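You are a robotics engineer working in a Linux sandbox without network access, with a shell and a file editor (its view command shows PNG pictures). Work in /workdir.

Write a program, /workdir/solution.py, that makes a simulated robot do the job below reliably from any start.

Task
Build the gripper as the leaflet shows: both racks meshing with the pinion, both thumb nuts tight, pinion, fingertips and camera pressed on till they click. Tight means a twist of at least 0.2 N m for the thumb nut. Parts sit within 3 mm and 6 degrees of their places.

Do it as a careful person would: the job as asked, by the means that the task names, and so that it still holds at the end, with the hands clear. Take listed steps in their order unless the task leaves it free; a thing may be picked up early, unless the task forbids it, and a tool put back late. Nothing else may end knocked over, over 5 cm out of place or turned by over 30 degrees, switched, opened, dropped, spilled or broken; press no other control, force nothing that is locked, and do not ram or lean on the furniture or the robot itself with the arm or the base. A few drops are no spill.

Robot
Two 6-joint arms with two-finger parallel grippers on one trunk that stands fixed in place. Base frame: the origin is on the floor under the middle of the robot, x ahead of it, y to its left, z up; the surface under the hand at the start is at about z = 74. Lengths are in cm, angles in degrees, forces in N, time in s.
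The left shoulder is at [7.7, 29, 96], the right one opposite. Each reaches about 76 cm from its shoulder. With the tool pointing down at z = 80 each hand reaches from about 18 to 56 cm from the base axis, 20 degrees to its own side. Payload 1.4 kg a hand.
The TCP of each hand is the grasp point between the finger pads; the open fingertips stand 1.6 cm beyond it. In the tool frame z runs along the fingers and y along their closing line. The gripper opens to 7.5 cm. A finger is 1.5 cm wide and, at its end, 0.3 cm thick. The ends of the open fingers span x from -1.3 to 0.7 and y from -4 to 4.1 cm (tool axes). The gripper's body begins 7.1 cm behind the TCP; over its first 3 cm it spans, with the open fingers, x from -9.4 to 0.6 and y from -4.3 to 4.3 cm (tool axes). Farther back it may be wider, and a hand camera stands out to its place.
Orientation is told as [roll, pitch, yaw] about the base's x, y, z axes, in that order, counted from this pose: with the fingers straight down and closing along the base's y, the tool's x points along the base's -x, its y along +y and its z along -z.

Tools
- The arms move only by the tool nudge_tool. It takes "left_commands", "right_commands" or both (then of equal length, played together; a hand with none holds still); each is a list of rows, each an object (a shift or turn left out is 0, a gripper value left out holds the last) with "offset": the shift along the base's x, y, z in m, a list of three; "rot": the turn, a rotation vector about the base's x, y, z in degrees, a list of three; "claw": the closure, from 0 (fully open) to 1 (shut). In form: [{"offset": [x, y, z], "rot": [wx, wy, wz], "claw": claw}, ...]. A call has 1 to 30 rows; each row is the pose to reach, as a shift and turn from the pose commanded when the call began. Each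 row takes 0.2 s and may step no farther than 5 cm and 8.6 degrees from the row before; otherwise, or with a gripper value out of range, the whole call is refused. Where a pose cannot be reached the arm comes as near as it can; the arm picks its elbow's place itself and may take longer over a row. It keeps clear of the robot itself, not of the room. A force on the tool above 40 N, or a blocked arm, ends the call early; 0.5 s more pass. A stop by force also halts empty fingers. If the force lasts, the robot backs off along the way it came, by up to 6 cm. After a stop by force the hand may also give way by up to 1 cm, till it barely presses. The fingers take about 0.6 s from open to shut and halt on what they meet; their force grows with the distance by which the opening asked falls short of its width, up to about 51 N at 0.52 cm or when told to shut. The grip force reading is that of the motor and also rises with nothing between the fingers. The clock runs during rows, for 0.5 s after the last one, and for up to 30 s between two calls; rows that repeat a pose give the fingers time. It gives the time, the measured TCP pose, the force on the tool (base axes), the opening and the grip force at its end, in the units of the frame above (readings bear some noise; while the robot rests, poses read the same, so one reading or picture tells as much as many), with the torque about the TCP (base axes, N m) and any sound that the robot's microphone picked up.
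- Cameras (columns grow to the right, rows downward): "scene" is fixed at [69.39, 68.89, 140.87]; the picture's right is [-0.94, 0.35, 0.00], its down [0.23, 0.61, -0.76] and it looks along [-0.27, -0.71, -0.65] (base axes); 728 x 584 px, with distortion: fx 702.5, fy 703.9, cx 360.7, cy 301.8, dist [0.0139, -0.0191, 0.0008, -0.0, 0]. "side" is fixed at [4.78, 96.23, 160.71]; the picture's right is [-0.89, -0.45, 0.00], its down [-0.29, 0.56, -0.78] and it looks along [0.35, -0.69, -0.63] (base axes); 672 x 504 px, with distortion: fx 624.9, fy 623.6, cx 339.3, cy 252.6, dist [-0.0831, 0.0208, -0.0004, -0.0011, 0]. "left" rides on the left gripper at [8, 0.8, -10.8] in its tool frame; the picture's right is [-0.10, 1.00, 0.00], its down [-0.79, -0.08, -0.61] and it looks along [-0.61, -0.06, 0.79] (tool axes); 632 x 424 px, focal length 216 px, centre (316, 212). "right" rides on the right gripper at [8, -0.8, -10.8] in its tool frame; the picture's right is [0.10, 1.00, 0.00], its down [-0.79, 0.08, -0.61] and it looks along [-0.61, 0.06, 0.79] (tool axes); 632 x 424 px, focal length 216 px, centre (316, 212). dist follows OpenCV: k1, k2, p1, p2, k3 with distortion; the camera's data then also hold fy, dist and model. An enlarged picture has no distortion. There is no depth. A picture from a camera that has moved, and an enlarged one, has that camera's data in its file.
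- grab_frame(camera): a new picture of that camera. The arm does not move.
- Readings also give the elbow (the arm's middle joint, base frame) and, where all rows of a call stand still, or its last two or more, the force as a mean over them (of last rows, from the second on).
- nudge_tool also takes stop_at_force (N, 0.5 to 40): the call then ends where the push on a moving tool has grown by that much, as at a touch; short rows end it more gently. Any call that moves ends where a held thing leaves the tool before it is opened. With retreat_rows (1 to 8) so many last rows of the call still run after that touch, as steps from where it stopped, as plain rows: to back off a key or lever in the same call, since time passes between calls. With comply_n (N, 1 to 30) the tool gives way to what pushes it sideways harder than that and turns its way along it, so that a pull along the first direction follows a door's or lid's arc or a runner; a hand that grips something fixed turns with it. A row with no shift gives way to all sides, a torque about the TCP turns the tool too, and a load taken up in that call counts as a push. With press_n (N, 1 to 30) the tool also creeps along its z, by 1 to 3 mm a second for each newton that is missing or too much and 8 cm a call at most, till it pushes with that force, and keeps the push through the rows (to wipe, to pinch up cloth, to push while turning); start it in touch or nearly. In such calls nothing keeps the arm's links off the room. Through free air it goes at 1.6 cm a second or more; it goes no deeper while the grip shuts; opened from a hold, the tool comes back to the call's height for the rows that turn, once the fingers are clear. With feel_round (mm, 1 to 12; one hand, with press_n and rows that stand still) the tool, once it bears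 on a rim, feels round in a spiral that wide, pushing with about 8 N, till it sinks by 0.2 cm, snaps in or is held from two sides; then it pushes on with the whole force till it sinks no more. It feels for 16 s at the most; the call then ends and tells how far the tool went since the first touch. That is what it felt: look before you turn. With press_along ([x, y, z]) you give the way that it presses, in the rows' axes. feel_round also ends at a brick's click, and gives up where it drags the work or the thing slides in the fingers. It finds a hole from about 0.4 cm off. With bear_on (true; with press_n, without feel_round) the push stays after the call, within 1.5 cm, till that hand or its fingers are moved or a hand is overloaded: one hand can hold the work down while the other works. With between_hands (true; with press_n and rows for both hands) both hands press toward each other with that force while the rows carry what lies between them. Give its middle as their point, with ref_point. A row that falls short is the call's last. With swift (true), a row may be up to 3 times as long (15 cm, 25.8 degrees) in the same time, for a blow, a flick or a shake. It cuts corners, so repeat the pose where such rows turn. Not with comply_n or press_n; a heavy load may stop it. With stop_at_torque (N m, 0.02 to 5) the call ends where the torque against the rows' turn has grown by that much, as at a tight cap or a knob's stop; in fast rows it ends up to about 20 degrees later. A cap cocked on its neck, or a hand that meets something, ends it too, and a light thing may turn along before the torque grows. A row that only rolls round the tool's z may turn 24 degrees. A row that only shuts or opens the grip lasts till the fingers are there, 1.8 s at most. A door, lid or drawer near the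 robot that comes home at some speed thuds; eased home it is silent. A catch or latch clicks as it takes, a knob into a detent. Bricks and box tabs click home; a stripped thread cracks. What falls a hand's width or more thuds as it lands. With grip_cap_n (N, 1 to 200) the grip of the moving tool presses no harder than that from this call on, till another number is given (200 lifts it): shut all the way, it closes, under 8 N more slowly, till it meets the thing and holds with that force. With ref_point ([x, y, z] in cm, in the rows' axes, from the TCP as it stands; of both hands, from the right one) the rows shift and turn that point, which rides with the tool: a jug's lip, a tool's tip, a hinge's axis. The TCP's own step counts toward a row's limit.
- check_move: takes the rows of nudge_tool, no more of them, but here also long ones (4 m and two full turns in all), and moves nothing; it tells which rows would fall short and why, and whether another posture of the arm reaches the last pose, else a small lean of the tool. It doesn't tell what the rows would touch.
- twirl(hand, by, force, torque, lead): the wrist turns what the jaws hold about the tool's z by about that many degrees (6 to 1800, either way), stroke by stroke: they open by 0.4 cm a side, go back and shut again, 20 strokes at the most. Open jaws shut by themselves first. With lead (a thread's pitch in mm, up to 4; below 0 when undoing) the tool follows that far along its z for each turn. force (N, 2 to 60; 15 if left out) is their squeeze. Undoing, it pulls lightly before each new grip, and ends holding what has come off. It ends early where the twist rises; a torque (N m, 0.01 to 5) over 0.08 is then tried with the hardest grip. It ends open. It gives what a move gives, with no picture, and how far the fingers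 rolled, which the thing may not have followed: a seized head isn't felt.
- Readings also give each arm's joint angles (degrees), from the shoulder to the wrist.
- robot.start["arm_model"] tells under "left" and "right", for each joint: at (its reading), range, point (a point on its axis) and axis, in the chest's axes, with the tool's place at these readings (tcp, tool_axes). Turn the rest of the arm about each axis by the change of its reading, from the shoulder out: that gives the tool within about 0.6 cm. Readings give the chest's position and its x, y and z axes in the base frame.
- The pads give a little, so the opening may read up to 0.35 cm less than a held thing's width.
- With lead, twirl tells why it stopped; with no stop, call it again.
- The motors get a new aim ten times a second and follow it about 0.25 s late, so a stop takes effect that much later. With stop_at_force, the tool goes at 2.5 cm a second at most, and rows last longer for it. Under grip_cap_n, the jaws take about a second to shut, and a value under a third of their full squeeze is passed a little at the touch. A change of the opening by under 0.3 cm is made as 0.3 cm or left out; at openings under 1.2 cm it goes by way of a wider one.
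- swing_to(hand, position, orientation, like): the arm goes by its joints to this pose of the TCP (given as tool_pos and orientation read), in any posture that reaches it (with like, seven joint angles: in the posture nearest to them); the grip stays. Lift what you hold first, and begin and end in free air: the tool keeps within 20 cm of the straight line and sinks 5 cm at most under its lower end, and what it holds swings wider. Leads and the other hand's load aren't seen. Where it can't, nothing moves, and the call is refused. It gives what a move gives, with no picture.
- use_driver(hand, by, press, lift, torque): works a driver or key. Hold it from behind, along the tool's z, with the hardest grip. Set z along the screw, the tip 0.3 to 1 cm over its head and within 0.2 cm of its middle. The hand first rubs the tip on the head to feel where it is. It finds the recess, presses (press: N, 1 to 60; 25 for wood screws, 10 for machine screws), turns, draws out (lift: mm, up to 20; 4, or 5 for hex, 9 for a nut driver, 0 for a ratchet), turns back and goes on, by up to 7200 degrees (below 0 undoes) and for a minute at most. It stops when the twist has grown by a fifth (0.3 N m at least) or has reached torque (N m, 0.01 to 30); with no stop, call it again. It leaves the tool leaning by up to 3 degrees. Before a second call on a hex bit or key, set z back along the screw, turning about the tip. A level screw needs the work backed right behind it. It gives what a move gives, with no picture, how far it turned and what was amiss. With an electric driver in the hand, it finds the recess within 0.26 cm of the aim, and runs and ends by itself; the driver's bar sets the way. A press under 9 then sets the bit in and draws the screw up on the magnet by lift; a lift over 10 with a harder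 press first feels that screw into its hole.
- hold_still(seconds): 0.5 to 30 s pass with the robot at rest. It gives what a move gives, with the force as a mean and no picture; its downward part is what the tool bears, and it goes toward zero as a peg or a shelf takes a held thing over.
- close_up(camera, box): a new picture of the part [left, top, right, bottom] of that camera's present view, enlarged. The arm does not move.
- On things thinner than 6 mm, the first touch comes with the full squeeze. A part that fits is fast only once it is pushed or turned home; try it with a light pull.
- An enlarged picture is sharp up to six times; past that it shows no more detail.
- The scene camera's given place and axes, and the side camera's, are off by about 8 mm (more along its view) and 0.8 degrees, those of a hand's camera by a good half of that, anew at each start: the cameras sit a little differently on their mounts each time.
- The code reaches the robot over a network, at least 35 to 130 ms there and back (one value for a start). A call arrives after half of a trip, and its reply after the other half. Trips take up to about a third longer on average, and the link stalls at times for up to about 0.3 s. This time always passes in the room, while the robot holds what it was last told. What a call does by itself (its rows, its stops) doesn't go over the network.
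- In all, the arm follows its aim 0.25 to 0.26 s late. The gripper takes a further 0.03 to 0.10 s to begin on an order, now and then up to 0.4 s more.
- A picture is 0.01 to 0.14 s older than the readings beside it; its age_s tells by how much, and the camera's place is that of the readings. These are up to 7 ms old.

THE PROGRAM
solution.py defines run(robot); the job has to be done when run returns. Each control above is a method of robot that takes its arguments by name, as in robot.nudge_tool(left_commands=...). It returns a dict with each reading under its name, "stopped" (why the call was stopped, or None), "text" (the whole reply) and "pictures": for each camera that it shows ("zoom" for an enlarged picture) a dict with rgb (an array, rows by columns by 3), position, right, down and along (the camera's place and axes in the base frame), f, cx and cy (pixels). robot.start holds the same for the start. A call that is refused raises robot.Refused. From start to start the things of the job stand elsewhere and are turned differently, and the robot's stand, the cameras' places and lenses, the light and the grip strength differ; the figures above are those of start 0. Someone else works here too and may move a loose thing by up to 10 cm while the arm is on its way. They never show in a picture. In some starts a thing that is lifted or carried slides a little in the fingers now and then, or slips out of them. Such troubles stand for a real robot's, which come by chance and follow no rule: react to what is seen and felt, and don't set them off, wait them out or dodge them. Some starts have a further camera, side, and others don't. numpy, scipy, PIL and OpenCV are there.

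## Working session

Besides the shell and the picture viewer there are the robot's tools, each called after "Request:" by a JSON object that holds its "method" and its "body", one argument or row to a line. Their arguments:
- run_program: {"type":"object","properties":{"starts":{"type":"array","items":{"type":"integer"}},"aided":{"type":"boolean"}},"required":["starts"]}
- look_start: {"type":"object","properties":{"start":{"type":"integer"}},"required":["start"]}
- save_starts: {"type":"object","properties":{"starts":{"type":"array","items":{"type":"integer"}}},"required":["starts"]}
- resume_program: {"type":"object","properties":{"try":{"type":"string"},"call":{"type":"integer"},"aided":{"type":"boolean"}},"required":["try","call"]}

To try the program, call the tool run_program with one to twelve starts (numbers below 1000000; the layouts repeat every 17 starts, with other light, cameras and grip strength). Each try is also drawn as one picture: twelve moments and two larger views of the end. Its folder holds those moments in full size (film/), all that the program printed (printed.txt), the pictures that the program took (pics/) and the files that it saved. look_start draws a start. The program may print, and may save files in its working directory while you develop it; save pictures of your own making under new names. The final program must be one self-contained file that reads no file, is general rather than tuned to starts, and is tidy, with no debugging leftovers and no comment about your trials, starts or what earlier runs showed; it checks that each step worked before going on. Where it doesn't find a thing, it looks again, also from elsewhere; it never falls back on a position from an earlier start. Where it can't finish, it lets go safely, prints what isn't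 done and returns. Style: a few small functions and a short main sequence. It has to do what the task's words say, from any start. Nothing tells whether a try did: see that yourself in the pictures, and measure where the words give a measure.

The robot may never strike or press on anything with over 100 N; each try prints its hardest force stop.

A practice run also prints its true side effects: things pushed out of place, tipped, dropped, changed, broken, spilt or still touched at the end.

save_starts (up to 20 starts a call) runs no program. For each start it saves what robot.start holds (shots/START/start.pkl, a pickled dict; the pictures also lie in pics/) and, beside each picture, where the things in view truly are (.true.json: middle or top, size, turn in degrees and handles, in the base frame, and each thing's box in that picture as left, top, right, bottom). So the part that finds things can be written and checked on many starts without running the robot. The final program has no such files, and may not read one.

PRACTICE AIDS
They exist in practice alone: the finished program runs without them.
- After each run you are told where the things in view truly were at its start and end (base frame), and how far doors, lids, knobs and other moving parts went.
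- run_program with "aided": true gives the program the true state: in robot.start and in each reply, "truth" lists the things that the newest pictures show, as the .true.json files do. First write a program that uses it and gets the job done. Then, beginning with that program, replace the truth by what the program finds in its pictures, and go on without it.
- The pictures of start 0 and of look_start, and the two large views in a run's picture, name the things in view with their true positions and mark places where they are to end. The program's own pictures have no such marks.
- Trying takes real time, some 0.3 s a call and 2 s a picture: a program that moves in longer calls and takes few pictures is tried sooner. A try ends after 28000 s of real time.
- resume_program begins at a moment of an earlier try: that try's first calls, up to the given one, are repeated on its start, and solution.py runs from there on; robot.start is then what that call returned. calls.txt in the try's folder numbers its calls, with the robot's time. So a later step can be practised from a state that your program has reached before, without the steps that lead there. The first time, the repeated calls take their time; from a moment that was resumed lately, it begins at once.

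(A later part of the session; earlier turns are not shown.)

```bash
cd /workdir && cat src/f_plan.py
```

```text
# ---------------------------------------------------------------- choosing hands and grasps

# Where a part can be pinched, the best first: the closing axis, the width and the point.
GRIPS = dict(body=[(Y, 5.8, (2, 0, 2.6)), (Y, 5.8, (-2, 0, 2.6))],
             servo=[(Y, 2.0, (1, 0, 3.45)), (X, 5.4, (1, 0, 2.9))],
             pinion=[(Y, 2.7, (0, 0, 0.72))],
             bearing=[(Y, 2.2, (0, 0, 0.62))],
             rack=[(Y, 0.81, (1.79, 0, 3.7)), (X, 1.14, (1.79, 0, 3.7))],
             spacer=[(Y, 1.4, (0, 0, 1.5))],
             cover=[(Y, 5.8, (0, 0, 0.3))],
             nut=[(Y, 2.5, (0, 0, 0.85))],
             finger=[(X, 1.29, (0, 1.87, 2.8)), (Y, 1.77, (0, 1.87, 2.8))],
             tip=[(Y, 2.28, (0, 0, 1.4)), (X, 1.49, (0, 0, 1.4)), (Z, 2.5, (0, 0, 1.25))],
             camera=[(X, 2.2, (0, 0, 1.7)), (Y, 1.6, (0, 0, 1.7)), (Z, 3.2, (0, 0, 1.6))])
# In how many turns about its upright axis a part looks the same.
TURNS = dict(pinion=16, bearing=24, spacer=24, nut=24, cover=2, tip=2, camera=2)
# A thumb nut's strokes: their angle and the hand's possible headings in degrees, and the hand's height over the nut.
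STROKE, HEADINGS, NUT_GRIP = 180, range(0, 360, 15), 2.0


@cache
def twins(name):
    count = TURNS.get(name, 1)
    return np.array([spin(360 * k / count) for k in range(count)])


@cache
def grasps(name, off_middle):
    """The tool's poses in the part's frame, all round each closing axis; the width held at each, and its cost."""
    poses, widths, costs = [], [], []
    shifts = [(0, 0), *ring(0.5, 4)] if off_middle else [(0, 0)]
    for (axis, width, point), flip, angle, (dx, dz) in product(GRIPS[name], (1, -1), range(0, 360, 10), shifts):
        along = spin(angle, axis)[:3, :3] @ (X if axis[2] else -Z)
        slant = abs((angle + 45) % 90 - 45) * DEG
        beyond = (0.5 - 0.6 * np.sin(slant)) / np.cos(slant)
        T = pose(point, np.c_[np.cross(flip * axis, along), flip * axis, along]) @ pose([dx, 0, dz + beyond - 1.55])
        if SHAPES[name].distance(apply(T, np.array([[-0.2, 0, 1.1]]))) < 0.1 or dx == dz == 0:
            poses.append(T)
            widths.append(width)
            costs.append(4 * np.hypot(dx, dz) + (width != widths[0]) * (0.2 if name in ("rack", "finger") else 1.5))
    return np.array(poses), np.array(widths), np.array(costs)


def laid(name, R, xy):
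    """The part resting on the table with this orientation and with its middle over xy."""
    T, shape = pose(turn=R[:3, :3]), SHAPES[name]
    return pose([*(xy - apply(T, shape.middle)[:2]), TABLE - apply(T, shape.vertices)[:, 2].min()]) @ T


def free_spots(table, thing, count=11):
    """Places in easy reach, spread over the table, with as much room round them as can be had."""
    grid = np.array(list(product(np.arange(26, 52, 1.5), np.arange(-42, 46, 1.5), [TABLE + 0.3])))
    gaps = CELL * cv2.distanceTransform(table.mat, cv2.DIST_L2, 3)[table.cell(grid)]
    for other in table.things(thing):
        gaps = np.minimum(gaps, other.shape.distance(apply(inv(other.T), grid)))
    spots = []
    for near in [(34, 0), (34, 28), (34, -28), (44, 14), (44, -14), (32, 14), (32, -14), (45, 30), (45, -30), (44, 0), (34, 42)][:count]:
        merit = gaps.clip(max=10) - 0.4 * np.linalg.norm(grid[:, :2] - near, axis=1)
        if gaps.max() > min(thing.shape.radius + 1.5, 6):
            spots.append(grid[np.where(gaps > min(thing.shape.radius + 1.5, 6), merit, -99).argmax(), :2])
            gaps[np.linalg.norm(grid[:, :2] - spots[-1], axis=1) < 5] = 0
    return spots


def strain(arm, tools, lift, slant=0.15):
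    """How awkward these tool poses are for the arm, if it also has to rise from them; inf if out of reach."""
    cost = np.full(tools.shape[:-2], np.inf)
    lean = np.arccos(-tools[..., 2, 2].clip(-1, 1)) / DEG
    usable = (np.abs(tools[..., 2, 1]) < slant) & (lean < 62)
    low, high = arm.angles(tools[usable]), arm.angles(raised(tools[usable], lift))
    room = np.minimum(arm.room(low), arm.room(high))
    stretch = np.nan_to_num(50 - np.minimum(low[:, 2], high[:, 2]) / DEG).clip(0)
    near = (room > 3) & (tools[usable][:, 0, 3] < 38)
    points = hand_points(4)[0][::4] @ tools[usable][near][:, :3, :3].swapaxes(1, 2) + tools[usable][near][:, None, :3, 3]
    room[near] = np.minimum(room[near], 3 * off_board(points).min(1) - 1)
    cost[usable] = np.where(room > 3, (lean[usable] / 30) ** 2 + ((16 - room).clip(0) / 10) ** 2 + (stretch / 10) ** 2, np.inf)
    return cost


def stroke_strain(arms, nuts):
    """How awkward a stroke on a nut at these poses is, for each arm and each heading that it may start at."""
    tools = np.array([nuts @ tool_pose(NUT_GRIP * Z, yaw) for yaw in HEADINGS])
    cost = np.array([strain(arm, tools, 4) for arm in arms])
    return np.max([np.roll(cost, k, 1) for k in range(STROKE // HEADINGS.step + 1)], 0)


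def fits(table, arm, thing, T, grasp, width, spare):
    """Whether the hand, opened wider than the part by `spare`, can come down round the part at pose T."""
    points, room = hand_points(min(width + spare, OPEN))
    if thing.shape.distance(apply(grasp, np.vstack([points, hand_points(width + 0.2)[0]]))).min() < 0:
        return False
    return all(table.clearance(apply(raised(T @ grasp, up), points), room, table.things(thing)) > 0
               and leeway(arm, arm.angles(raised(T @ grasp, 1.6 * up)), points) > 0 for up in (0, 1.5, 3))


def hindrance(table, arm, thing, T, grasp, width, seated):
    """The extra cost of this grasp at pose T: inf where the hand has no room, some where the cover hides the camera's seat."""
    if not fits(table, arm, thing, T, grasp, width, 0.7 if seated else 1.6):
        return np.inf
    mouth = raised(T, ENTRY.get(thing.name, 0))
    sight = np.linspace(apply(mouth, thing.shape.middle), (mouth @ grasp @ arm.mount)[:3, 3], 30)[3:]
    return 16 * (seated and thing.name == "camera" and table.clearance(sight, np.zeros(len(sight)), table.things(thing)) < 0.7)


def plan(table, thing, seat, off_middle=False):
    """The first move on the part's best way to its seat, which may lead by places on the table.

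    Gives the arm, the part's pose (of those that look alike), the grasp, its width, where the part
    goes, and whether that is the seat.
    """
    name, (holds, widths, extra), arms = thing.name, grasps(thing.name, off_middle), table.arms
    between = [side for side in sides(name)[1:] if thing.T[2, 2] - 0.1 < side[2, 2] < 0.45]
    postures = [spin(yaw) for yaw in range(0, 360 // TURNS.get(name, 1), 30)]
    postures += [spin(yaw) @ side for side in between for yaw in range(0, 360, 30)]
    spots = free_spots(table, thing, 5 if off_middle or len(between) > 2 else 11)
    places = [thing.T, *(laid(name, R, xy) for xy in spots for R in postures), seat]
    poses = np.array(places)[:, None] @ twins(name)
    tools = poses[:, :, None] @ holds
    costs = [strain(arm, tools, 5) for arm in arms]
    for arm, T in table.shunned:
        costs[arms.index(arm)] += 6 * np.exp(-(((tools - T) ** 2).sum(-2) @ [3, 3, 3, 0.1]))
    cost = np.concatenate(costs, -1) + np.tile(extra, 2)
    hull = hand_points(3)[0][ConvexHull(hand_points(3)[0]).vertices]
    lowest = np.array([(rows[..., :3] @ hull.T).min(-1) + rows[..., 3] for rows in tools[..., 2, :]])
    cost[np.tile(lowest < TABLE + 0.05, 2)] = np.inf
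    cost[-1] *= 5
    checked = set()
    while True:
        best, rest = cost.min(1), np.r_[np.full(len(places) - 1, np.inf), 0]
        for _ in range(4):
            onward = (best + rest[:, None])[1:]
            total = best + onward.min(0) + 4
            rest[:-1] = total.min(1)[:-1]
        if rest[0] == np.inf and not off_middle:
            return plan(table, thing, seat, True)
        if rest[0] == np.inf:
            raise Trouble(f"there is no way to bring the {name} to its seat")
        stops, here = [], 0
        while here != len(places) - 1:
            g = total[here].argmin()
            there = onward[:, g].argmin() + 1
            stops += [(k, cost[k, :, g].argmin(), g) for k in (here, there)]
            here = there
        if checked.issuperset(stops):
            (_, twin, g), (there, last_twin, _) = stops[:2]
            plan.info = rest[0], len(stops) // 2, len(checked)  # dev
            return (arms[g // len(holds)], poses[0, twin], holds[g % len(holds)], widths[g % len(holds)],
                    poses[there, last_twin], len(stops) == 2)
        for k, twin, g in set(stops) - checked:
            a, h = divmod(g, len(holds))
            cost[k, twin, g] += hindrance(table, arms[a], thing, poses[k, twin], holds[h], widths[h], k == len(places) - 1)
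        checked.update(stops)


def spare_place(table, arm):
    """The easiest free place for the held part, on the side that is about lowest now."""
    held, T = arm.held, arm.tool() @ arm.held.T
    side = max((side @ twin for side in sides(held.name) for twin in twins(held.name)), key=lambda side: side[2, :3] @ T[2, :3])
    places = np.array([laid(held.name, spin(yaw) @ side, xy) for xy in free_spots(table, held) for yaw in range(0, 360, 20)])
    cost = strain(arm, places @ inv(held.T), 5, 1.0) + np.linalg.norm(places[:, :3, 3] - T[:3, 3], axis=1) / 20
    order = np.argsort(cost)
    return next((T for T in places[order[:40]] if fits(table, arm, held, T, inv(held.T), held.width, 1.6)), places[order[0]])


def awkwardness(arms, bodies):
    """How hard the work on a body at each of these poses would be, with the fingers straight down."""
    def each(tools):
        return np.array([strain(arm, bodies @ np.array(tools)[:, None], 5) for arm in arms])
    cost = each([tool_pose((0, -3.94, 4.3), -90, -35), tool_pose((0, -3.94, 4.3), 90, 40)]).min((0, 1))
    for stud in (STUD, BACK @ STUD):
        cost += stroke_strain(arms, bodies @ raised(stud, 3)).min((0, 1))
    for z in (5, 13):
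        cost += 2 * each([tool_pose((0, 0, z), yaw) for yaw in (0, 180)]).min((0, 1))
    return cost


def can_take(table, thing):
    holds, widths, _ = grasps(thing.name, True)
    poses = thing.T @ twins(thing.name)[:12]
    cost = np.array([strain(arm, poses[:, None] @ holds, 5) for arm in table.arms])
    return any(fits(table, table.arms[a], thing, poses[twin], holds[g], widths[g], 1.9)
               for a, twin, g in np.argwhere(cost < np.inf)[np.argsort(cost[cost < np.inf])[:120]])


def leaves_room(table, T):
    """Whether each part can still be taken when the gripper grows at pose T, or has crept toward that part."""
    trial = Table(table.arms)
    for name, _, _ in STEPS:
        for thing in table.loose:
            way = (thing.middle - T[:3, 3]) * [1, 1, 0]
            trial.body = pose(2 * unit(way)) @ T
            if thing.name == name and np.linalg.norm(way) < 28 and not can_take(trial, thing) and can_take(Table(table.arms), thing):
                return False
        trial.body = T
        trial.built.append((name, inv(T) @ trial.seat()))
    return True


def work_places(table, body):
    """Poses for the body that make the work easy, the best first; its present one counts as somewhat better."""
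    poses = np.array([body.T] + [pose([x, y, TABLE]) @ spin(yaw)
                                 for x, y, yaw in product(np.arange(33, 47, 2.5), np.arange(-35, 41, 2.5), range(0, 360, 20))])
    cost = np.max([awkwardness(table.arms, pose(dx * X) @ poses) for dx in (-1.5, 1.5)], 0)
    cost[1:] += 1.5 + np.linalg.norm(poses[1:, :2, 3] - [37, 0], axis=1) / 40
    outline = np.array(list(product(np.linspace(-6.6, 6.6, 9), np.linspace(-4.8, 2.9, 6), [0.6])))
    cramped = np.full((1, 3), np.inf)
    for k in np.argsort(cost)[:np.isfinite(cost).sum()]:
        points = apply(poses[k], outline)
        free = k == 0 or table.mat[table.cell(points)].all() and all(
            thing.shape.distance(apply(inv(thing.T), points)).min() > 2.5 for thing in table.things(body))
        if free and cdist(cramped, [poses[k, :3, 3]]).min() > 2.5:
            if leaves_room(table, poses[k]):
                yield poses[k]
            else:
                cramped = np.vstack([cramped, poses[k, :3, 3]])


# ---------------------------------------------------------------- the leaflet's steps

# Each part, the earlier one that it goes on (0 is the body), and its seat in that one's frame.
PITCH_RADIUS = 1.2
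RACK, STUD, BACK = pose([0.41, -1.875, 2.7]), pose([5.2, 0, 3.2]), spin(180)
STEPS = [("servo", 0, pose([0, 0, 0.5])), ("pinion", 1, pose([0, 0, 3.9])), ("bearing", 2, pose([0, 0, 1.0])),
         ("rack", 0, RACK), ("rack", 0, BACK @ RACK), ("spacer", 0, STUD), ("spacer", 0, BACK @ STUD),
         ("cover", 0, pose([0, 0, 5.5])), ("nut", 0, raised(STUD, 3.58)), ("nut", 0, BACK @ raised(STUD, 3.58)),
         ("finger", 4, pose([1.79, 0, 3.45])), ("finger", 5, pose([1.79, 0, 3.45])),
         ("tip", 11, pose([0, 1.875, 4.0])), ("tip", 12, pose([0, 1.875, 4.0])), ("camera", 0, pose([0, -3.94, 1.72]))]
# How far above its seat a part meets what guides it, and the parts that click home.
ENTRY = dict(servo=2.65, pinion=0.48, bearing=0.8, rack=0.82, spacer=4.3, cover=2.0, nut=0.72, finger=1.35, tip=2.0, camera=1.1)
CLICKS = ("pinion", "tip", "camera")
```

```bash
cd /workdir && cat src/g_job.py; cat dev/tail.txt; cat build.py; cat dev/hook.py; cat dev/full.py
```

```text
# ---------------------------------------------------------------- taking and leaving parts

def pick(table, arm, thing, grasp, width):
    """Looks at the part twice on the way down, and takes it."""
    shapes, blockers = alone(thing.name), table.blockers(thing.middle, thing)
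    turn = 1e-3 if TURNS.get(thing.name) == 24 and thing.T[2, 2] > 0.9 else 0.1
    top = thing.top - apply(thing.T @ grasp, 1.55 * Z)[2]
    arm.opening = min(width + 1.8, OPEN)
    table.travel(arm, arm.above(thing.T @ grasp, top + 3.0))
    table.loose.remove(thing)
    table.lost = thing.middle
    for height, slide in ((top + 0.6, 1.5), (0, 0.5)):
        T, score = measure(arm, shapes, thing.T, [0.4, 0.4, 0.15, 0.006, 0.006, turn], slide, blockers)
        log("pick", score, error(thing.T, T))
        if score < 0.35:
            raise Trouble(f"the {thing.name} is not where it was")
        thing.T = T
        arm.line(arm.above(T @ grasp, height), 0.7)
    arm.settle(thing.T @ grasp)
    log("settled", error(arm.tool(), thing.T @ grasp))
    arm.open_to(0)
    T = inv(arm.tool()) @ thing.T
    arm.held = Thing(thing.name, pose([0, -(T @ grasp)[1, 3], 0]) @ T, width=width)
    if holding(arm):
        arm.rise(3.5)
    check_hold(arm)


def let_go(table, arm):
    """Opens the hand as far as there is room, and rises clear of the part; gives the part as it was left."""
    held, thing = arm.held, Thing(arm.held.name, arm.tool() @ arm.held.T)
    spare = next((spare for spare in (1.8, 1.2) if fits(table, arm, thing, thing.T, inv(held.T), held.width, spare)), 0.7)
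    arm.open_to(held.width + spare)
    arm.held, table.lost = None, thing.middle
    arm.rise(thing.top - apply(arm.tool(), 1.55 * Z)[2] + 2.5)
    return thing


def put_down(table, arm, goal):
    """Sets the held part on the table; gives it as it stands there."""
    table.travel(arm, arm.above(goal @ inv(arm.held.T), 2.5))
    with suppress(Trouble):
        check_hold(arm)
    if not holding(arm):
        raise Trouble(f"the {arm.held.name} is not in the hand")
    arm.line(raised(goal @ inv(arm.held.T), -0.4), 0.5)
    log("put", error(goal, arm.tool() @ arm.held.T))
    thing = let_go(table, arm)
    return Thing(thing.name, pose((thing.middle - apply(goal, thing.shape.middle)) * [1, 1, 0]) @ goal)


def fetch(table, name, goal):
    """Takes a part of this kind, by way of the table if need be, so that it can go to the goal; gives the arm."""
    parts = [thing for thing in table.loose if thing.name == name]
    if not parts:
        raise Trouble(f"the {name} is not to be found")
    thing = min(parts, key=lambda thing: np.linalg.norm(thing.middle - goal[:3, 3]))
    for _ in range(6):
        arm, thing.T, grasp, width, place, last = plan(table, thing, goal)
        log("==", name, arm.side, plan.info[1], "w", width, "at", thing.middle.round(), "lean", *(round(np.sign((T @ grasp)[2, 0]) * -np.arccos(-(T @ grasp)[2, 2].clip(-1, 1)) / DEG) for T in (thing.T, place)))
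        table.make_way(arm)
        table.trying = arm, thing.T @ grasp
        pick(table, arm, thing, grasp, width)
        table.trying = arm, place @ grasp
        if last:
            arm.held.T = arm.held.T @ inv(place) @ goal
            return arm
        thing = put_down(table, arm, place)
        table.loose.append(thing)
    raise Trouble(f"the {name} cannot be held as its seat needs")


# ---------------------------------------------------------------- building parts in

def line_up(table, arm, shift):
    """Brings the held part by sight to where the shoulder alone will lower it to its shifted seat; gives the way left."""
    held = arm.held
    lever = 0 if TURNS.get(held.name) == 24 else held.shape.radius
    for look in range(7):
        mouth = shift @ table.seat()
        _, beside, tilt = arm.miss(held.T, mouth, lever)
        gap = (arm.tool() @ held.T)[2, 3] - mouth[2, 3]
        log("line_up", look, "beside", beside, "tilt", tilt / DEG, "gap", gap)
        if gap > 1.3 or beside > 0.45 or tilt > 3 * DEG:
            if gap < 1:
                arm.rise(1.5 - gap)
            arc = arm.jacobian(arm.solve(mouth @ inv(held.T)))[:3, 1]
            arm.line(pose(arc / arc[2] * 0.65) @ mouth @ inv(held.T), 1.0)
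        elif gap < 0.15:
            arm.dip(gap - 0.55)
        elif beside > 0.035 + 0.007 * look:
            arm.trim(held.T, mouth, lever)
        else:
            return gap
        sight(table, arm)
    return (arm.tool() @ held.T)[2, 3] - (shift @ table.seat())[2, 3]


def sink(table, arm, height):
    """Takes the part down from this height for as long as it gives way or is in line; gives where it ends, 0 if home."""
    held = arm.held
    clicks = held.name in CLICKS
    forces = [19, 25, 30] if clicks else [5, 8]
    while "snap" not in arm.sounds or not clicks:
        off = sight(table, arm)
        log("sink", off)
        if off[2] < 0.17 and not clicks:
            break
        if 0.4 < off[2] < height - 0.25:
            arm.line(raised(table.seat(), -0.15) @ inv(held.T), 0.6)
        elif forces and np.hypot(*off[:2]) < (0.2 if off[2] < ENTRY[held.name] - 0.25 else 0.1):
            arm.press((arm.tool() @ held.T)[:3, 3], forces.pop(0))
        else:
            return max(off[2], 0.01)
        height = off[2]
    return 0


def insert(table, arm):
    """Brings the held part into its seat; where it is held up, it tries again a little to each side."""
    held, arm.sounds = arm.held, ""
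    height = entry = ENTRY[held.name]
    for x, y in [(0, 0), (0, 0), (1, 0), (-1, 0), (0, 1), (0, -1), (0, 0)]:
        aside = table.body[:3, :2] @ (x, y)
        if height > entry - 0.7:
            arm.dip(line_up(table, arm, pose(0.06 * aside + entry * Z)) + 0.55)
            height = entry
        else:
            arm.rise(0.6)
            arm.line(pose(0.2 * aside - 0.15 * Z) @ table.seat() @ inv(held.T), 0.6)
        height = sink(table, arm, height)
        if height == 0:
            return
    raise Trouble(f"the {held.name} does not go home")


def leave(table, arm):
    """Lets go of the part in its seat, and makes sure that it sits there."""
    name, seat, k = arm.held.name, inv(table.body) @ table.seat(), len(table.built)
    let_go(table, arm)
    table.built.append((name, seat))
    pictures = [find_body(table, arm), *side_picture(table, arm)]
    pictures[0] = arm.look(apply(table.body @ seat, SHAPES[name].vertices))
    at, score = refit(table, pictures, k, [0.2, 0.2, 0.2, 0.03, 0.03, 0.1])
    own = refit(table, pictures[:1], k, [0.2, 0.2, 0.2, 0.03, 0.03, 0.1])  # dev
    if name not in CLICKS and (score < 0.3 or np.linalg.norm(change(seat, at)[:3]) > 0.25):
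        table.built.pop()
        table.loose += [Thing(name, table.body @ at)] * (score > 0.35)
        raise Trouble(f"the {name} does not sit in its place")
    if name in PLAY:
        table.built[k] = name, refit(table, pictures, k)[0]


# ---------------------------------------------------------------- tightening the thumb nuts

# A nut's height in the body when it is down, the pitch of its thread, and by how much (N m) a tight one's twist is over the usual.
NUT_DOWN, PITCH, FIRM = 6.15, 0.1, 0.15


def stroke(arm, usual):
    """Turns the nut piece by piece, pressing the body on the table, till it feels firm; gives the twist after each piece."""
    arm.open_to(0)
    if abs(arm.gap - 2.4) > 0.3:
        raise Trouble("the nut is not between the fingers")
    axis, twists = arm.tool()[:3, 3], []
    path = np.array([q + arm.load(q, axis, 14) for q in arm.round_about(arm.tool(), axis, -STROKE, 7.6)])
    arm.play(np.linspace(arm.q, path[0], 4)[1:])
    for piece, twist in zip(np.split(path[1:], len(usual)), usual):
        arm.play(piece)
        twists.append(arm.reply[arm.side + "_torque"][2])
        if twists[-1] > twist + FIRM:
            break
    log("stroke", np.array(twists).round(2), "gap", arm.gap, arm.reply[arm.side + "_wrist_force"], true("nut"))
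    arm.rest()
    arm.open_to(3.6)
    return twists


def screw_down(table):
    """Turns the last thumb nut down, and on till it has felt firm in three strokes running."""
    nut = table.built[-1][1]
    cost = stroke_strain(table.arms, table.body @ nut)
    if cost.min() == np.inf:
        raise Trouble("the nut is out of reach")
    a, heading = np.unravel_index(cost.argmin(), cost.shape)
    arm, hold = table.arms[a], raised(nut, NUT_DOWN - nut[2, 3]) @ tool_pose(NUT_GRIP * Z, HEADINGS[heading])
    table.make_way(arm)
    arm.opening = 4.0
    table.travel(arm, raised(table.body @ hold, 3))
    for height in (1.9, 0):
        find_body(table, arm, 1.0)
        start = raised(level(table.body) @ hold, height)
        arm.line(start, 0.6)
        arm.settle(start)
    history, firm = [], 0
    for _ in range(24):
        usual = np.median(history, 0) if history else np.full(6, 0.15)
        twists = stroke(arm, usual)
        turn = STROKE * len(twists) / len(usual)
        nut = raised(nut, -min(PITCH * turn / 360, nut[2, 3] - NUT_DOWN))
        table.built[-1] = "nut", nut
        firm = firm + 1 if twists[-1] > usual[len(twists) - 1] + FIRM else 0
        if firm >= 3 and nut[2, 3] < NUT_DOWN + 0.05:
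            return arm.rise(3.5)
        history.append([*twists, *usual[len(twists):]])
        arm.follow(arm.round_about(start, start[:3, 3], -turn, 20)[::-1], 2.8, swift=True)
        find_body(table, arm, 1.0)
        start = level(table.body) @ hold
        arm.settle(start)
    raise Trouble("the nut does not get tight")


# ---------------------------------------------------------------- the job

def place_body(table):
    """Stands the body where the hands can work on it from above."""
    body = next((thing for thing in table.loose if thing.name == "body"), None)
    if body is None:
        raise Trouble("the body is not to be found")
    for goal in islice(work_places(table, body), 6):
        if np.all(goal == body.T):
            break
        try:
            plan(table, body, goal)
        except Trouble:
            continue
        table.loose.append(body := put_down(table, fetch(table, "body", goal), goal))
        break
    table.loose.remove(body)
    table.body = body.T


def build_in(table):
    """Brings the leaflet's next part to its seat."""
    name = STEPS[len(table.built) - 1][0]
    arm = fetch(table, name, table.seat())
    clear_of_cover = pose(-2 * (name == "camera") * table.body[:3, 1])
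    table.travel(arm, arm.above(clear_of_cover @ table.seat() @ inv(arm.held.T), ENTRY[name] + 2.5))
    arm.anchor()
    checkpoint("hover", arm.side)
    check_hold(arm)
    find_body(table, arm, 1.5)
    post_helper(table, arm, ENTRY[name] + 0.4)
    sight(table, arm)
    insert(table, arm)
    leave(table, arm)
    log("TRUE", true(name))


def free_hands(table):
    """Sets down what a hand still holds, and lifts the hands off the work."""
    for arm in table.arms:
        arm.rest()
        if holding(arm):
            arm.rise(5)
            table.make_way(arm)
            put_down(table, arm, spare_place(table, arm))
        elif arm is not table.helper and arm.tool()[2, 3] < TABLE + 16:
            if arm.opening == 0:
                arm.open_to(max(arm.gap, arm.held.width if arm.held else 0) + 0.8)
            arm.rise(4)
        if arm.held:
            table.lost, arm.held = arm.tool()[:3, 3], None
    table.make_way()


def persist(table, step):
    """Tries a step again after trouble, with free hands and after looking for what has got lost."""
    for attempt in range(7):
        try:
            if attempt:
                free_hands(table)
            if attempt and step is not survey:
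                search(table, attempt > 2)
            return step(table)
        except Trouble as trouble:
            log("TROUBLE", trouble, true(None))
            table.shunned += [table.trying] * (table.trying is not None)
            table.trying, cause = None, trouble
    raise cause


def run(robot):
    table, done = Table([Arm(robot, side) for side in ("left", "right")]), 0
    try:
        persist(table, survey)
        persist(table, place_body)
        for name, _, _ in STEPS:
            checkpoint("begin")
            persist(table, build_in)
            if name == "nut":
                checkpoint("screw")
                persist(table, screw_down)
            done += 1
    except Trouble as trouble:
        print(f"Not done, since {trouble}:", ", ".join(name for name, _, _ in STEPS[done:]))
    with suppress(Trouble):
        free_hands(table)


def true(name):
    return ""


def true_hold(arm, T):
    return ""


def checkpoint(*a, **k):
    pass


def log(*items):
    print(*(f"[{' '.join(f'{v:.1f}' for v in i * np.repeat([10, 1 / DEG], 3))}]" if np.shape(i) == (6,) else
            round(i, 2) if isinstance(i, float) else i for i in items), file=open('log.txt', 'a'))
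import glob,sys,re
s='\n\n'.join(open(f).read().rstrip('\n')+'\n' for f in sorted(glob.glob('/workdir/src/*.py')))
dev=open('/workdir/dev/tail.txt').read()
open('/workdir/dev/main.py','w').write(s+dev)
if sys.argv[1:]==['final']:
    out=[l for l in s.split('\n') if not re.match(r'\s*(log|checkpoint)\(',l) and not l.endswith('# dev')]
    open('/workdir/solution.py','w').write('\n'.join(out))
"""development wrapper: records pictures, prints, and draws overlays"""
import sys,pickle,time,cv2,numpy as np,os
import main as M
np.set_printoptions(precision=2,suppress=True,linewidth=200)
NAMES={'gripper body':'body','servo':'servo','ball bearing':'bearing','cover plate':'cover','gear rack':'rack','black spacer':'spacer','gripper finger':'finger','brass pinion':'pinion','thumb nut':'nut','rubber fingertip':'tip','wrist camera':'camera'}
def draw(pic,items,gamma=.7,k=1,crop=False,text=''):
    im=cv2.resize((255*(pic.rgb[...,::-1]/255.)**gamma).astype(np.uint8),None,fx=k,fy=k,interpolation=cv2.INTER_CUBIC);U=[np.zeros((0,2))]
    for i,(shape,T) in enumerate(items):
        P,uv,N=pic.edges(shape,T,[(s,t,.02) for j,(s,t) in enumerate(items) if j!=i]);U.append(uv)
        if not len(P): continue
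        d,w=pic.steps(uv,N,2)
        for p,ok in zip((uv+.5)*k-.5,(np.abs(d)<1.3)&(w>0)): cv2.circle(im,tuple(np.round(p*16).astype(int)),10,(0,255,255) if ok else (255,0,255),-1,cv2.LINE_AA,4)
    U=np.vstack(U)*k
    if crop and len(U): a=np.maximum(U.min(0)-25,0).astype(int);b=(U.max(0)+25).astype(int);im=im[a[1]:b[1],a[0]:b[0]].copy()
    cv2.putText(im,text,(3,14),0,.45,(255,255,255),1,cv2.LINE_AA);return im
def pack(pic): return dict(rgb=pic.rgb,f=pic.f,cx=pic.centre[0]+.5,cy=pic.centre[1]+.5,right=pic.camera[:3,0],down=pic.camera[:3,1],along=pic.camera[:3,2],position=pic.camera[:3,3])
import json,glob
def true_pose(t):
    n=NAMES[t['name']];yaw=t['yaw']+dict(rack=180,finger=180,tip=255).get(n,0)
    R=M.spin(yaw)
    if t['tilt']>45 or (n in('tip','camera') and t['foot_top_z'][1]-t['foot_top_z'][0]<2): R=R@(M.spin(90,M.Y) if n=='tip' else M.spin(90,M.X))
    return n,M.raised(M.laid(n,R,np.array(t['centre'][:2])),t['foot_top_z'][0]-74)
def true_things(s):
    th={}
    for f in glob.glob(f'/workdir/shots/{s%17}/pics/*.true.json'):
        for t in json.load(open(f))['things']: th[(t['name'],tuple(t['centre']))]=t
    return list(th.values())
def true_table(things,arms=None):
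    tb=M.Table(arms)
    for t in things:
        n,T=true_pose(t)
        if n=='body': tb.body=T;continue
        tb.loose.append(M.Thing(n,T))
        if n in M.STANDS: tb.stands.append(M.Thing('stand',T,M.STANDS[n][1]))
    return tb
class Fake:
    def __init__(s,n): s.start=pickle.load(open(f'/workdir/shots/{n}/start.pkl','rb'))
def show(T):
    l=np.degrees(np.arccos(np.clip(abs(T[2,2]),0,1)));return '(%.2f %.2f %.2f y%.1f t%.1f)'%(*T[:3,3],np.degrees(np.arctan2(T[1,0],T[0,0])),l)
def err(e): return '[%.1f %.1f %.1f mm|%.1f %.1f %.1f]'%(*(e[:3]*10),*np.degrees(e[3:]))
import copy
class Proxy:
    "counts calls, keeps the last truth"
    def __init__(s,robot,n=0): s._r=robot;s.start=robot.start;s.n=n;s.truth=robot.start.get('truth',[]);s.last=robot.start;s.pics=0;s.limit=3300
    def __getattr__(s,k):
        if k.startswith('_'): raise AttributeError(k)
        f=getattr(s._r,k)
        if isinstance(f,type): return f
        def g(**a):
            s.n+=1
            if s.n>s.limit: raise RuntimeError('dev abort')
            r=f(**a);s.last=r if 't' in r else s.last;s.pics+=k in('close_up','grab_frame')
            if r.get('truth'): s.truth=r['truth']
            with open('replies.txt','a') as o: o.write(f"#{s.n} {k} {({x:y for x,y in a.items() if 'commands' not in x})} rows={len(a.get('left_commands',a.get('right_commands',[])))}\n{r['text']}\n")
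            if r.get('stopped') or r.get('heard'): M.log('#%d'%s.n,'stopped:',r.get('stopped'),'heard:',r.get('heard'))
            return r
        return g
def save(fn,robot,state):
    for a in state['arms']: a.robot=None
    pickle.dump((robot.n,state),open(fn,'wb'))
    for a in state['arms']: a.robot=robot
    print('saved',fn,'call',robot.n)
def load(fn,robot):
    n,state=pickle.load(open(fn,'rb'));robot=Proxy(robot,n)
    for a in state['arms']: a.robot=robot
    return robot,state
def start_no(): return int(os.getcwd().split('start')[-1].split('_')[0])
FITS=[]
_fit=M.fit
def fit(pictures,shapes,T,*a,**k):
    r=_fit(pictures,shapes,T,*a,**k)
    for p in pictures:
        same=[i for i,f in enumerate(FITS) if f[0] is p and f[1][0][0] is shapes[0][0]]
        if not same: FITS.append((p,shapes,r[0],r[1],p.camera));del FITS[:-12]
        elif r[1]>FITS[same[0]][3]: FITS[same[0]]=(p,shapes,r[0],r[1],p.camera)
    return r
KEEP=[False];M.fit=fit
def sheet(fn='fits.png',n=4,w=380,sel=slice(None)):
    from plot import grid
    ims=[]
    for i,(p,sh,T,sc,cam) in list(enumerate(FITS))[sel]:
        T=p.camera@M.inv(cam)@T
        im=draw(p,[(s,T@at) for s,at in sh],crop=True)[::-1,::-1];k=min(w/im.shape[1],w*.75/im.shape[0]);im=cv2.resize(im,None,fx=k,fy=k,interpolation=cv2.INTER_AREA)
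        cv2.putText(im,f'{i} {sc:.2f}',(3,14),0,.45,(255,255,255),1,cv2.LINE_AA);ims.append(im)
    if ims: grid(ims,n,fn)
def rel(robot,name,near=None):
    "true centre of a part in the body frame"
    b=[t for t in robot.truth if t['name']=='gripper body']
    if not b: return None
    B=true_pose(b[0])[1];o=[]
    for t in robot.truth:
        if NAMES.get(t['name'])==name:
            c=M.apply(M.inv(B),np.array(t['centre']))
            if np.linalg.norm(c[:2])<9: o.append('(%.2f %.2f foot %.1f top %.1f yaw %.0f tilt %.0f)'%(c[0],c[1],t['foot_top_z'][0]-74,t['foot_top_z'][1]-74,(t['yaw']-b[0]['yaw']+180)%360-180,t['tilt']))
    return ' '.join(o)+' body %s %s'%(b[0]['centre'],b[0]['yaw'])
def extra(r):
    import re
    return ' | '.join(l for l in r['text'].splitlines() if not re.match(r'(left_|right_|chest|left joints|right joints)',l))
class Session:
    "a development run with checkpoints"
    def __init__(s,robot,fn=None):
        s.t0=time.time();s.table=None;s.robot=Proxy(robot)
        if fn:
            s.robot.n,s.table,s.side=pickle.load(open('/workdir/runs/'+fn,'rb'))
            for a in s.table.arms: a.robot=s.robot;a.read(robot.start)
            s.table.helper=getattr(s.table,'helper',None)
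        M.checkpoint=s.checkpoint;M.true=s.true;init=M.Table.__init__
        def grab(t,arms):
            init(t,arms);s.table=s.table or t
        M.Table.__init__=grab
        look=M.Arm.look
        def keep(arm,*a,**k):
            p=look(arm,*a,**k);M.log('#%d'%s.robot.n) if 0 else None;return p
        M.Arm.look=keep
    def true(s,name):
        if name is None:
            s.sheet();return 'call %d t %s'%(s.robot.n,s.robot.last.get('t'))
        return rel(s.robot,name)
    def sheet(s): sheet('fits%d.jpg'%s.robot.n,n=4,w=300,sel=slice(-12,None))
    def checkpoint(s,tag,side=None):
        arms=s.table.arms;keep=[(a.reply,a.lens.smooth,a.lens.rgb) for a in arms]
        for a in arms: a.robot=a.reply=a.lens.smooth=a.lens.rgb=None
        pickle.dump((s.robot.n,s.table,side),open(f'{len(s.table.built)}{tag}_{s.robot.n}.pkl','wb'))
        for a,k in zip(arms,keep): a.robot=s.robot;a.reply,a.lens.smooth,a.lens.rgb=k
        if tag=='begin': M.log('STEP',len(s.table.built),'call',s.robot.n,'t',s.robot.last.get('t'),'real %.0f cpu %.0f'%(time.time()-s.t0,time.process_time()))
    def arm(s): return s.table.arms[s.side=='right']
    def steps(s,end=16):
        try:
            while len(s.table.built)<end:
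                s.checkpoint('begin');M.persist(s.table,M.build_in)
                if s.table.built[-1][0]=='nut': s.checkpoint('screw');M.persist(s.table,M.screw_down)
        except M.Trouble as e: print('TROUBLE',e)
        s.checkpoint('begin')
import sys; sys.path.insert(0,'/workdir/dev')
import hook,main
def run(robot):
    s=hook.Session(robot);main.run(s.robot);print('built',len(s.table.built)-1,'cpu %.0f'%hook.time.process_time())
```

```bash
cd /workdir && for s in 34 36 37 38 39 40 42 43 45; do echo "== $s"; grep -c stroke runs/039_start$s/log.txt; grep stroke runs/039_start$s/log.txt | sed -n 10,18p | cut -c1-220; done
```

```text
== 34
30
stroke [0.8 0.6 1.2 6.9 6.3 6.9] gap 2.34 [3.1, 0.7, 17.1] (5.26 0.02 foot 6.3 top 7.6 yaw 67 tilt 0) body [32.4, -22.7, 77.8] -18.0
stroke [0.9 0.8 1.0 6.3 6.3 6.9] gap 2.34 [0.6, 0.0, 15.6] (5.23 0.12 foot 6.2 top 7.5 yaw -111 tilt 0) body [32.4, -22.7, 77.8] -18.0
stroke [1.2 1.0 1.1 8.0 6.3 7.4] gap 2.34 [2.6, 0.1, 16.1] (5.16 -0.01 foot 6.2 top 7.5 yaw 70 tilt 0) body [32.4, -22.6, 77.8] -18.0
stroke [0.37] gap 2.37 [-1.6, -1.4, 14.3] (5.27 -0.07 foot 6.2 top 7.5 yaw 43 tilt 0) body [32.4, -22.6, 77.8] -17.0
stroke [0.41] gap 2.31 [-1.3, -0.4, 13.7] (5.18 -0.01 foot 6.2 top 7.5 yaw 38 tilt 0) body [32.4, -22.5, 77.8] -19.0
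stroke [0.16 0.14 0.13 0.24 0.3 ] gap 2.34 [5.9, 1.1, 14.0] (5.19 -0.02 foot 6.1 top 7.4 yaw -88 tilt 0) body [32.3, -22.4, 77.8] -20.0
stroke [1.0 1.0 0.9 6.3 6.3 6.3] gap 2.37 [1.2, -1.4, 16.9] (-5.25 0.01 foot 6.7 top 8.0 yaw 146 tilt 0) (5.16 0.08 foot 6.2 top 7.5 yaw -89 tilt 0) body [32.2, -22.4, 77.8] -20.0
stroke [0.8 0.9 1.1 7.4 5.2 5.7] gap 2.37 [-0.3, -0.9, 17.2] (-5.13 0.14 foot 6.7 top 8.0 yaw -34 tilt 0) (5.27 0.02 foot 6.2 top 7.5 yaw -90 tilt 0) body [32.1, -22.4, 77.8] -19.0
stroke [1.1 1.4 0.9 5.2 7.4 4.6] gap 2.37 [1.6, 1.1, 17.4] (-5.12 -0.05 foot 6.6 top 7.9 yaw 148 tilt 0) (5.19 -0.02 foot 6.2 top 7.5 yaw -89 tilt 0) body [32.1, -22.3, 77.8] -20.0
== 36
0
== 37
30
stroke [0.17 0.2  0.3 ] gap 2.34 [-0.8, 1.8, 14.9] (5.22 -0.00 foot 6.2 top 7.6 yaw 23 tilt 0) body [30.9, 2.1, 77.8] -143.0
stroke [0.2  0.2  0.28] gap 2.34 [0.4, 0.3, 16.0] (5.24 -0.14 foot 6.2 top 7.5 yaw -64 tilt 0) body [30.9, 2.1, 77.8] -143.0
stroke [0.11 0.17 0.2  0.22 0.32] gap 2.38 [2.7, -4.0, 16.8] (5.15 0.01 foot 6.2 top 7.5 yaw 148 tilt 0) body [30.8, 2.1, 77.8] -144.0
stroke [0.16 0.22 0.28] gap 2.38 [-0.9, 0.5, 15.2] (5.15 0.01 foot 6.2 top 7.5 yaw 62 tilt 0) body [30.8, 2.1, 77.8] -144.0
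stroke [0.18 0.23 0.27 0.3 ] gap 2.34 [3.4, -4.9, 16.8] (5.21 0.04 foot 6.1 top 7.4 yaw -44 tilt 0) body [30.8, 2.2, 77.8] -145.0
stroke [0.47] gap 2.34 [-0.3, 3.0, 16.4] (5.11 0.01 foot 6.2 top 7.5 yaw -43 tilt 0) body [32.6, 0.4, 77.8] -168.0
stroke [0.6 0.6 0.4 2.9 4.6 1.1] gap 2.38 [2.1, 1.9, 16.9] (-5.22 -0.04 foot 6.7 top 8.0 yaw -15 tilt 0) (5.17 -0.02 foot 6.2 top 7.5 yaw -43 tilt 0) body [32.5, 0.3, 77.8] -169.0
stroke [0.7 1.1 0.8 2.3 5.2 3.4] gap 2.34 [1.6, 2.5, 17.5] (-5.20 0.05 foot 6.7 top 8.0 yaw 179 tilt 0) (5.21 -0.01 foot 6.2 top 7.5 yaw -44 tilt 0) body [32.6, 0.3, 77.8] -168.0
stroke [0.16 0.15 0.23] gap 2.34 [3.0, 2.7, 15.5] (-5.23 -0.04 foot 6.7 top 8.0 yaw 94 tilt 0) (5.21 -0.01 foot 6.1 top 7.4 yaw -43 tilt 0) body [32.7, 0.3, 77.8] -168.0
== 38
37
stroke [0.9 1.0 1.4 5.2 6.3 6.3] gap 2.34 [1.2, -1.6, 17.2] (5.19 0.04 foot 6.3 top 7.6 yaw -97 tilt 0) body [40.6, 16.7, 77.8] 8.0
stroke [0.4 0.8 0.8 5.2 4.0 4.0] gap 2.34 [1.3, -1.5, 17.1] (5.19 0.04 foot 6.2 top 7.5 yaw 82 tilt 0) body [40.5, 16.8, 77.8] 8.0
stroke [1.1 1.0 0.6 3.4 5.7 6.3] gap 2.32 [2.5, -1.0, 16.8] (5.22 0.05 foot 6.2 top 7.5 yaw -100 tilt 0) body [40.5, 16.8, 77.8] 9.0
stroke [0.47] gap 2.34 [-2.8, 1.3, 14.6] (5.20 -0.05 foot 6.2 top 7.5 yaw -125 tilt 0) body [40.4, 16.9, 77.8] 9.0
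stroke [0.15 0.19 0.18 0.28] gap 2.37 [6.7, -2.0, 15.9] (5.22 0.05 foot 6.2 top 7.5 yaw 130 tilt 0) body [40.4, 16.9, 77.8] 9.0
stroke [0.45] gap 2.32 [-4.5, 0.3, 13.2] (5.21 0.08 foot 6.2 top 7.5 yaw 130 tilt 0) body [39.7, 18.7, 77.8] -8.0
stroke [1.0 0.7 1.2 3.4 4.0 5.7] gap 2.37 [2.5, -0.6, 17.5] (5.20 0.08 foot 6.2 top 7.5 yaw 130 tilt 0) (-5.20 -0.05 foot 6.7 top 8.0 yaw -30 tilt 0) body [39.6, 18.8, 77.8] -9.0
stroke [0.6 0.8 0.6 4.6 4.6 5.2] gap 2.38 [1.9, -0.1, 17.8] (5.20 0.08 foot 6.2 top 7.5 yaw 130 tilt 0) (-5.20 -0.05 foot 6.7 top 8.0 yaw 152 tilt 0) body [39.6, 18.8, 77.8] -9.0
stroke [1.3 0.7 0.4 6.3 2.9 6.9] gap 2.38 [0.1, -0.5, 16.9] (5.12 -0.04 foot 6.2 top 7.5 yaw 129 tilt 0) (-5.20 -0.05 foot 6.6 top 7.9 yaw -26 tilt 0) body [39.6, 18.9, 77.8] -9.0
== 39
20
stroke [1.0 0.7 1.0 3.4 3.4 5.2] gap 2.38 [1.8, -2.0, 17.5] (5.20 -0.06 foot 6.3 top 7.6 yaw 32 tilt 0) body [34.1, 3.1, 77.8] 43.0
stroke [0.6 0.8 1.0 4.6 4.0 4.0] gap 2.38 [3.3, -2.2, 17.2] (5.20 -0.06 foot 6.2 top 7.5 yaw -143 tilt 0) body [34.1, 3.1, 77.8] 43.0
stroke [0.8 1.3 0.7 5.7 4.0 7.4] gap 2.34 [1.6, -3.3, 16.7] (5.20 -0.06 foot 6.2 top 7.5 yaw 42 tilt 0) body [34.1, 3.2, 77.8] 43.0
stroke [0.08 0.33] gap 2.34 [-3.9, 2.8, 14.7] (5.20 -0.06 foot 6.2 top 7.5 yaw -12 tilt 0) body [34.1, 3.2, 77.8] 43.0
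stroke [0.46] gap 2.34 [-3.0, 4.3, 15.6] (5.21 -0.10 foot 6.2 top 7.5 yaw -22 tilt 0) body [33.1, 4.5, 77.8] 28.0
stroke [0.48] gap 2.31 [-2.6, 2.2, 17.3] (5.21 -0.01 foot 6.2 top 7.5 yaw -22 tilt 0) body [32.5, 5.9, 77.8] 12.0
stroke [0.48] gap 2.34 [-2.9, 1.2, 14.2] (5.16 0.02 foot 6.2 top 7.5 yaw -23 tilt 0) body [32.1, 7.3, 77.8] -3.0
stroke [0.45] gap 2.34 [-3.4, 1.8, 15.6] (5.23 0.03 foot 6.2 top 7.5 yaw -24 tilt 0) body [32.1, 9.8, 77.8] -27.0
stroke [0.44] gap 2.34 [-2.1, 1.8, 15.4] (5.24 -0.04 foot 6.2 top 7.5 yaw -24 tilt 0) body [33.0, 12.3, 77.8] -51.0
== 40
20
stroke [0.9 1.1 0.7 4.0 4.0 5.2] gap 2.33 [4.0, -2.5, 17.1] (5.18 0.02 foot 6.3 top 7.6 yaw -160 tilt 0) body [33.4, 2.7, 77.8] 46.0
stroke [1.0 1.1 0.8 7.4 6.3 4.6] gap 2.36 [2.4, -3.7, 16.3] (5.18 0.02 foot 6.3 top 7.6 yaw 27 tilt 0) body [33.4, 2.8, 77.8] 46.0
stroke [0.5 1.0 1.2 5.7 5.2 6.3] gap 2.36 [3.1, -2.4, 17.7] (5.20 -0.07 foot 6.2 top 7.5 yaw -143 tilt 0) body [33.4, 2.9, 77.8] 47.0
stroke [0.1  0.11 0.24 0.41] gap 2.33 [-3.4, 1.8, 14.5] (5.22 0.05 foot 6.2 top 7.5 yaw 119 tilt 0) body [32.4, 3.4, 77.8] 38.0
stroke [0.45] gap 2.33 [-2.8, 1.3, 14.8] (5.25 -0.06 foot 6.2 top 7.5 yaw 117 tilt 0) body [32.0, 4.1, 77.8] 30.0
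stroke [0.41 0.42] gap 2.33 [-3.8, 2.9, 13.5] (5.23 0.11 foot 6.2 top 7.5 yaw 116 tilt 0) body [30.3, 7.1, 77.8] -5.0
stroke [0.48] gap 2.33 [-3.1, 2.1, 14.7] (5.17 0.03 foot 6.2 top 7.5 yaw 116 tilt 0) body [30.4, 9.2, 77.8] -25.0
stroke [0.45] gap 2.39 [-4.0, 2.1, 15.6] (5.20 -0.06 foot 6.2 top 7.5 yaw 115 tilt 0) body [31.2, 11.5, 77.8] -47.0
stroke [0.48] gap 2.36 [-2.8, 2.9, 14.4] (5.18 0.10 foot 6.2 top 7.5 yaw 115 tilt 0) body [32.7, 13.6, 77.8] -72.0
== 42
20
stroke [0.9 1.1 1.0 6.3 5.2 1.7] gap 2.33 [2.2, -0.8, 17.5] (5.16 0.03 foot 6.3 top 7.6 yaw 94 tilt 0) body [37.2, 6.7, 77.8] 7.0
stroke [1.0 1.0 1.1 5.7 3.4 4.0] gap 2.33 [2.8, -1.3, 16.9] (5.16 0.03 foot 6.2 top 7.5 yaw -85 tilt 0) body [37.2, 6.8, 77.8] 7.0
stroke [1.0 0.9 1.0 5.7 2.9 6.9] gap 2.33 [3.7, -1.5, 17.5] (5.19 0.04 foot 6.2 top 7.5 yaw 95 tilt 0) body [37.2, 6.8, 77.8] 8.0
stroke [0.16 0.44] gap 2.33 [-5.5, 1.4, 13.9] (5.19 0.04 foot 6.2 top 7.5 yaw 40 tilt 0) body [37.1, 6.9, 77.8] 8.0
stroke [0.5] gap 2.35 [-3.7, 1.9, 14.9] (5.14 0.00 foot 6.2 top 7.5 yaw 39 tilt 0) body [37.1, 9.4, 77.8] -16.0
stroke [0.47] gap 2.31 [-5.0, 3.4, 14.2] (5.20 0.04 foot 6.2 top 7.5 yaw 38 tilt 0) body [37.0, 11.3, 77.8] -33.0
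stroke [0.45] gap 2.35 [-2.4, 2.9, 15.9] (5.15 -0.00 foot 6.2 top 7.5 yaw 38 tilt 0) body [38.0, 13.9, 77.8] -57.0
stroke [0.46] gap 2.35 [-2.0, 3.0, 16.4] (5.19 0.04 foot 6.2 top 7.5 yaw 37 tilt 0) body [39.9, 15.8, 77.8] -82.0
stroke [0.46] gap 2.35 [-2.8, 2.4, 16.7] (5.23 0.03 foot 6.2 top 7.5 yaw 37 tilt 0) body [42.4, 16.6, 77.8] -106.0
== 43
15
stroke [1.1 0.8 1.1 6.9 2.9 5.7] gap 2.36 [2.7, 0.8, 16.4] (5.22 -0.04 foot 6.3 top 7.6 yaw 160 tilt 0) body [33.0, -7.9, 77.8] 1.0
stroke [1.0 0.9 0.7 2.9 5.7 5.7] gap 2.38 [2.9, 1.2, 17.1] (5.22 -0.04 foot 6.2 top 7.5 yaw -9 tilt 0) body [32.9, -7.9, 77.8] 1.0
stroke [0.8 1.2 1.3 4.0 5.7 5.7] gap 2.34 [2.2, 0.8, 17.1] (5.22 -0.04 foot 6.2 top 7.5 yaw 178 tilt 0) body [32.9, -7.9, 77.8] 1.0
stroke [0.09 0.25] gap 2.32 [-1.1, -1.9, 13.8] (5.22 0.06 foot 6.2 top 7.5 yaw 123 tilt 0) body [32.9, -7.9, 77.8] 1.0
stroke [0.41] gap 2.34 [-2.7, -3.4, 13.3] (5.25 0.02 foot 6.2 top 7.5 yaw 104 tilt 0) body [32.6, -7.5, 77.8] -4.0
stroke [0.49] gap 2.32 [-2.7, -1.5, 16.1] (5.26 0.07 foot 6.2 top 7.5 yaw 104 tilt 0) body [32.2, -5.3, 77.8] -25.0
== 45
20
stroke [1.2 1.0 0.9 5.7 3.4 5.2] gap 2.33 [2.5, 2.0, 17.1] (5.22 -0.00 foot 6.3 top 7.6 yaw 155 tilt 0) body [36.4, -23.6, 77.8] -143.0
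stroke [1.0 0.9 1.2 4.6 5.2 4.0] gap 2.33 [1.2, 0.0, 17.5] (5.22 -0.00 foot 6.2 top 7.5 yaw -25 tilt 0) body [36.4, -23.6, 77.8] -143.0
stroke [1.2 0.9 0.4 5.2 6.9 4.0] gap 2.35 [1.3, -0.3, 17.2] (5.15 0.01 foot 6.2 top 7.5 yaw 156 tilt 0) body [36.3, -23.6, 77.8] -144.0
stroke [0.27 0.38] gap 2.35 [-1.4, 0.6, 13.8] (5.19 -0.05 foot 6.2 top 7.5 yaw 106 tilt 0) body [36.6, -24.2, 77.8] -151.0
stroke [0.48] gap 2.33 [-2.4, 0.3, 15.8] (5.23 0.01 foot 6.2 top 7.5 yaw 105 tilt 0) body [37.8, -26.0, 77.8] -174.0
stroke [0.51] gap 2.31 [-2.7, 1.3, 15.5] (5.26 -0.07 foot 6.2 top 7.5 yaw 104 tilt 0) body [37.7, -26.9, 77.8] 177.0
stroke [0.49] gap 2.35 [-1.4, -0.5, 16.1] (5.15 0.03 foot 6.2 top 7.5 yaw 104 tilt 0) body [37.5, -28.8, 77.8] 156.0
stroke [0.43] gap 2.31 [-0.3, 0.4, 14.4] (5.16 0.04 foot 6.2 top 7.5 yaw 103 tilt 0) body [37.3, -29.7, 77.8] 148.0
stroke [0.48] gap 2.31 [-1.8, 0.9, 15.7] (5.22 -0.00 foot 6.2 top 7.5 yaw 103 tilt 0) body [35.9, -31.2, 77.8] 127.0
```

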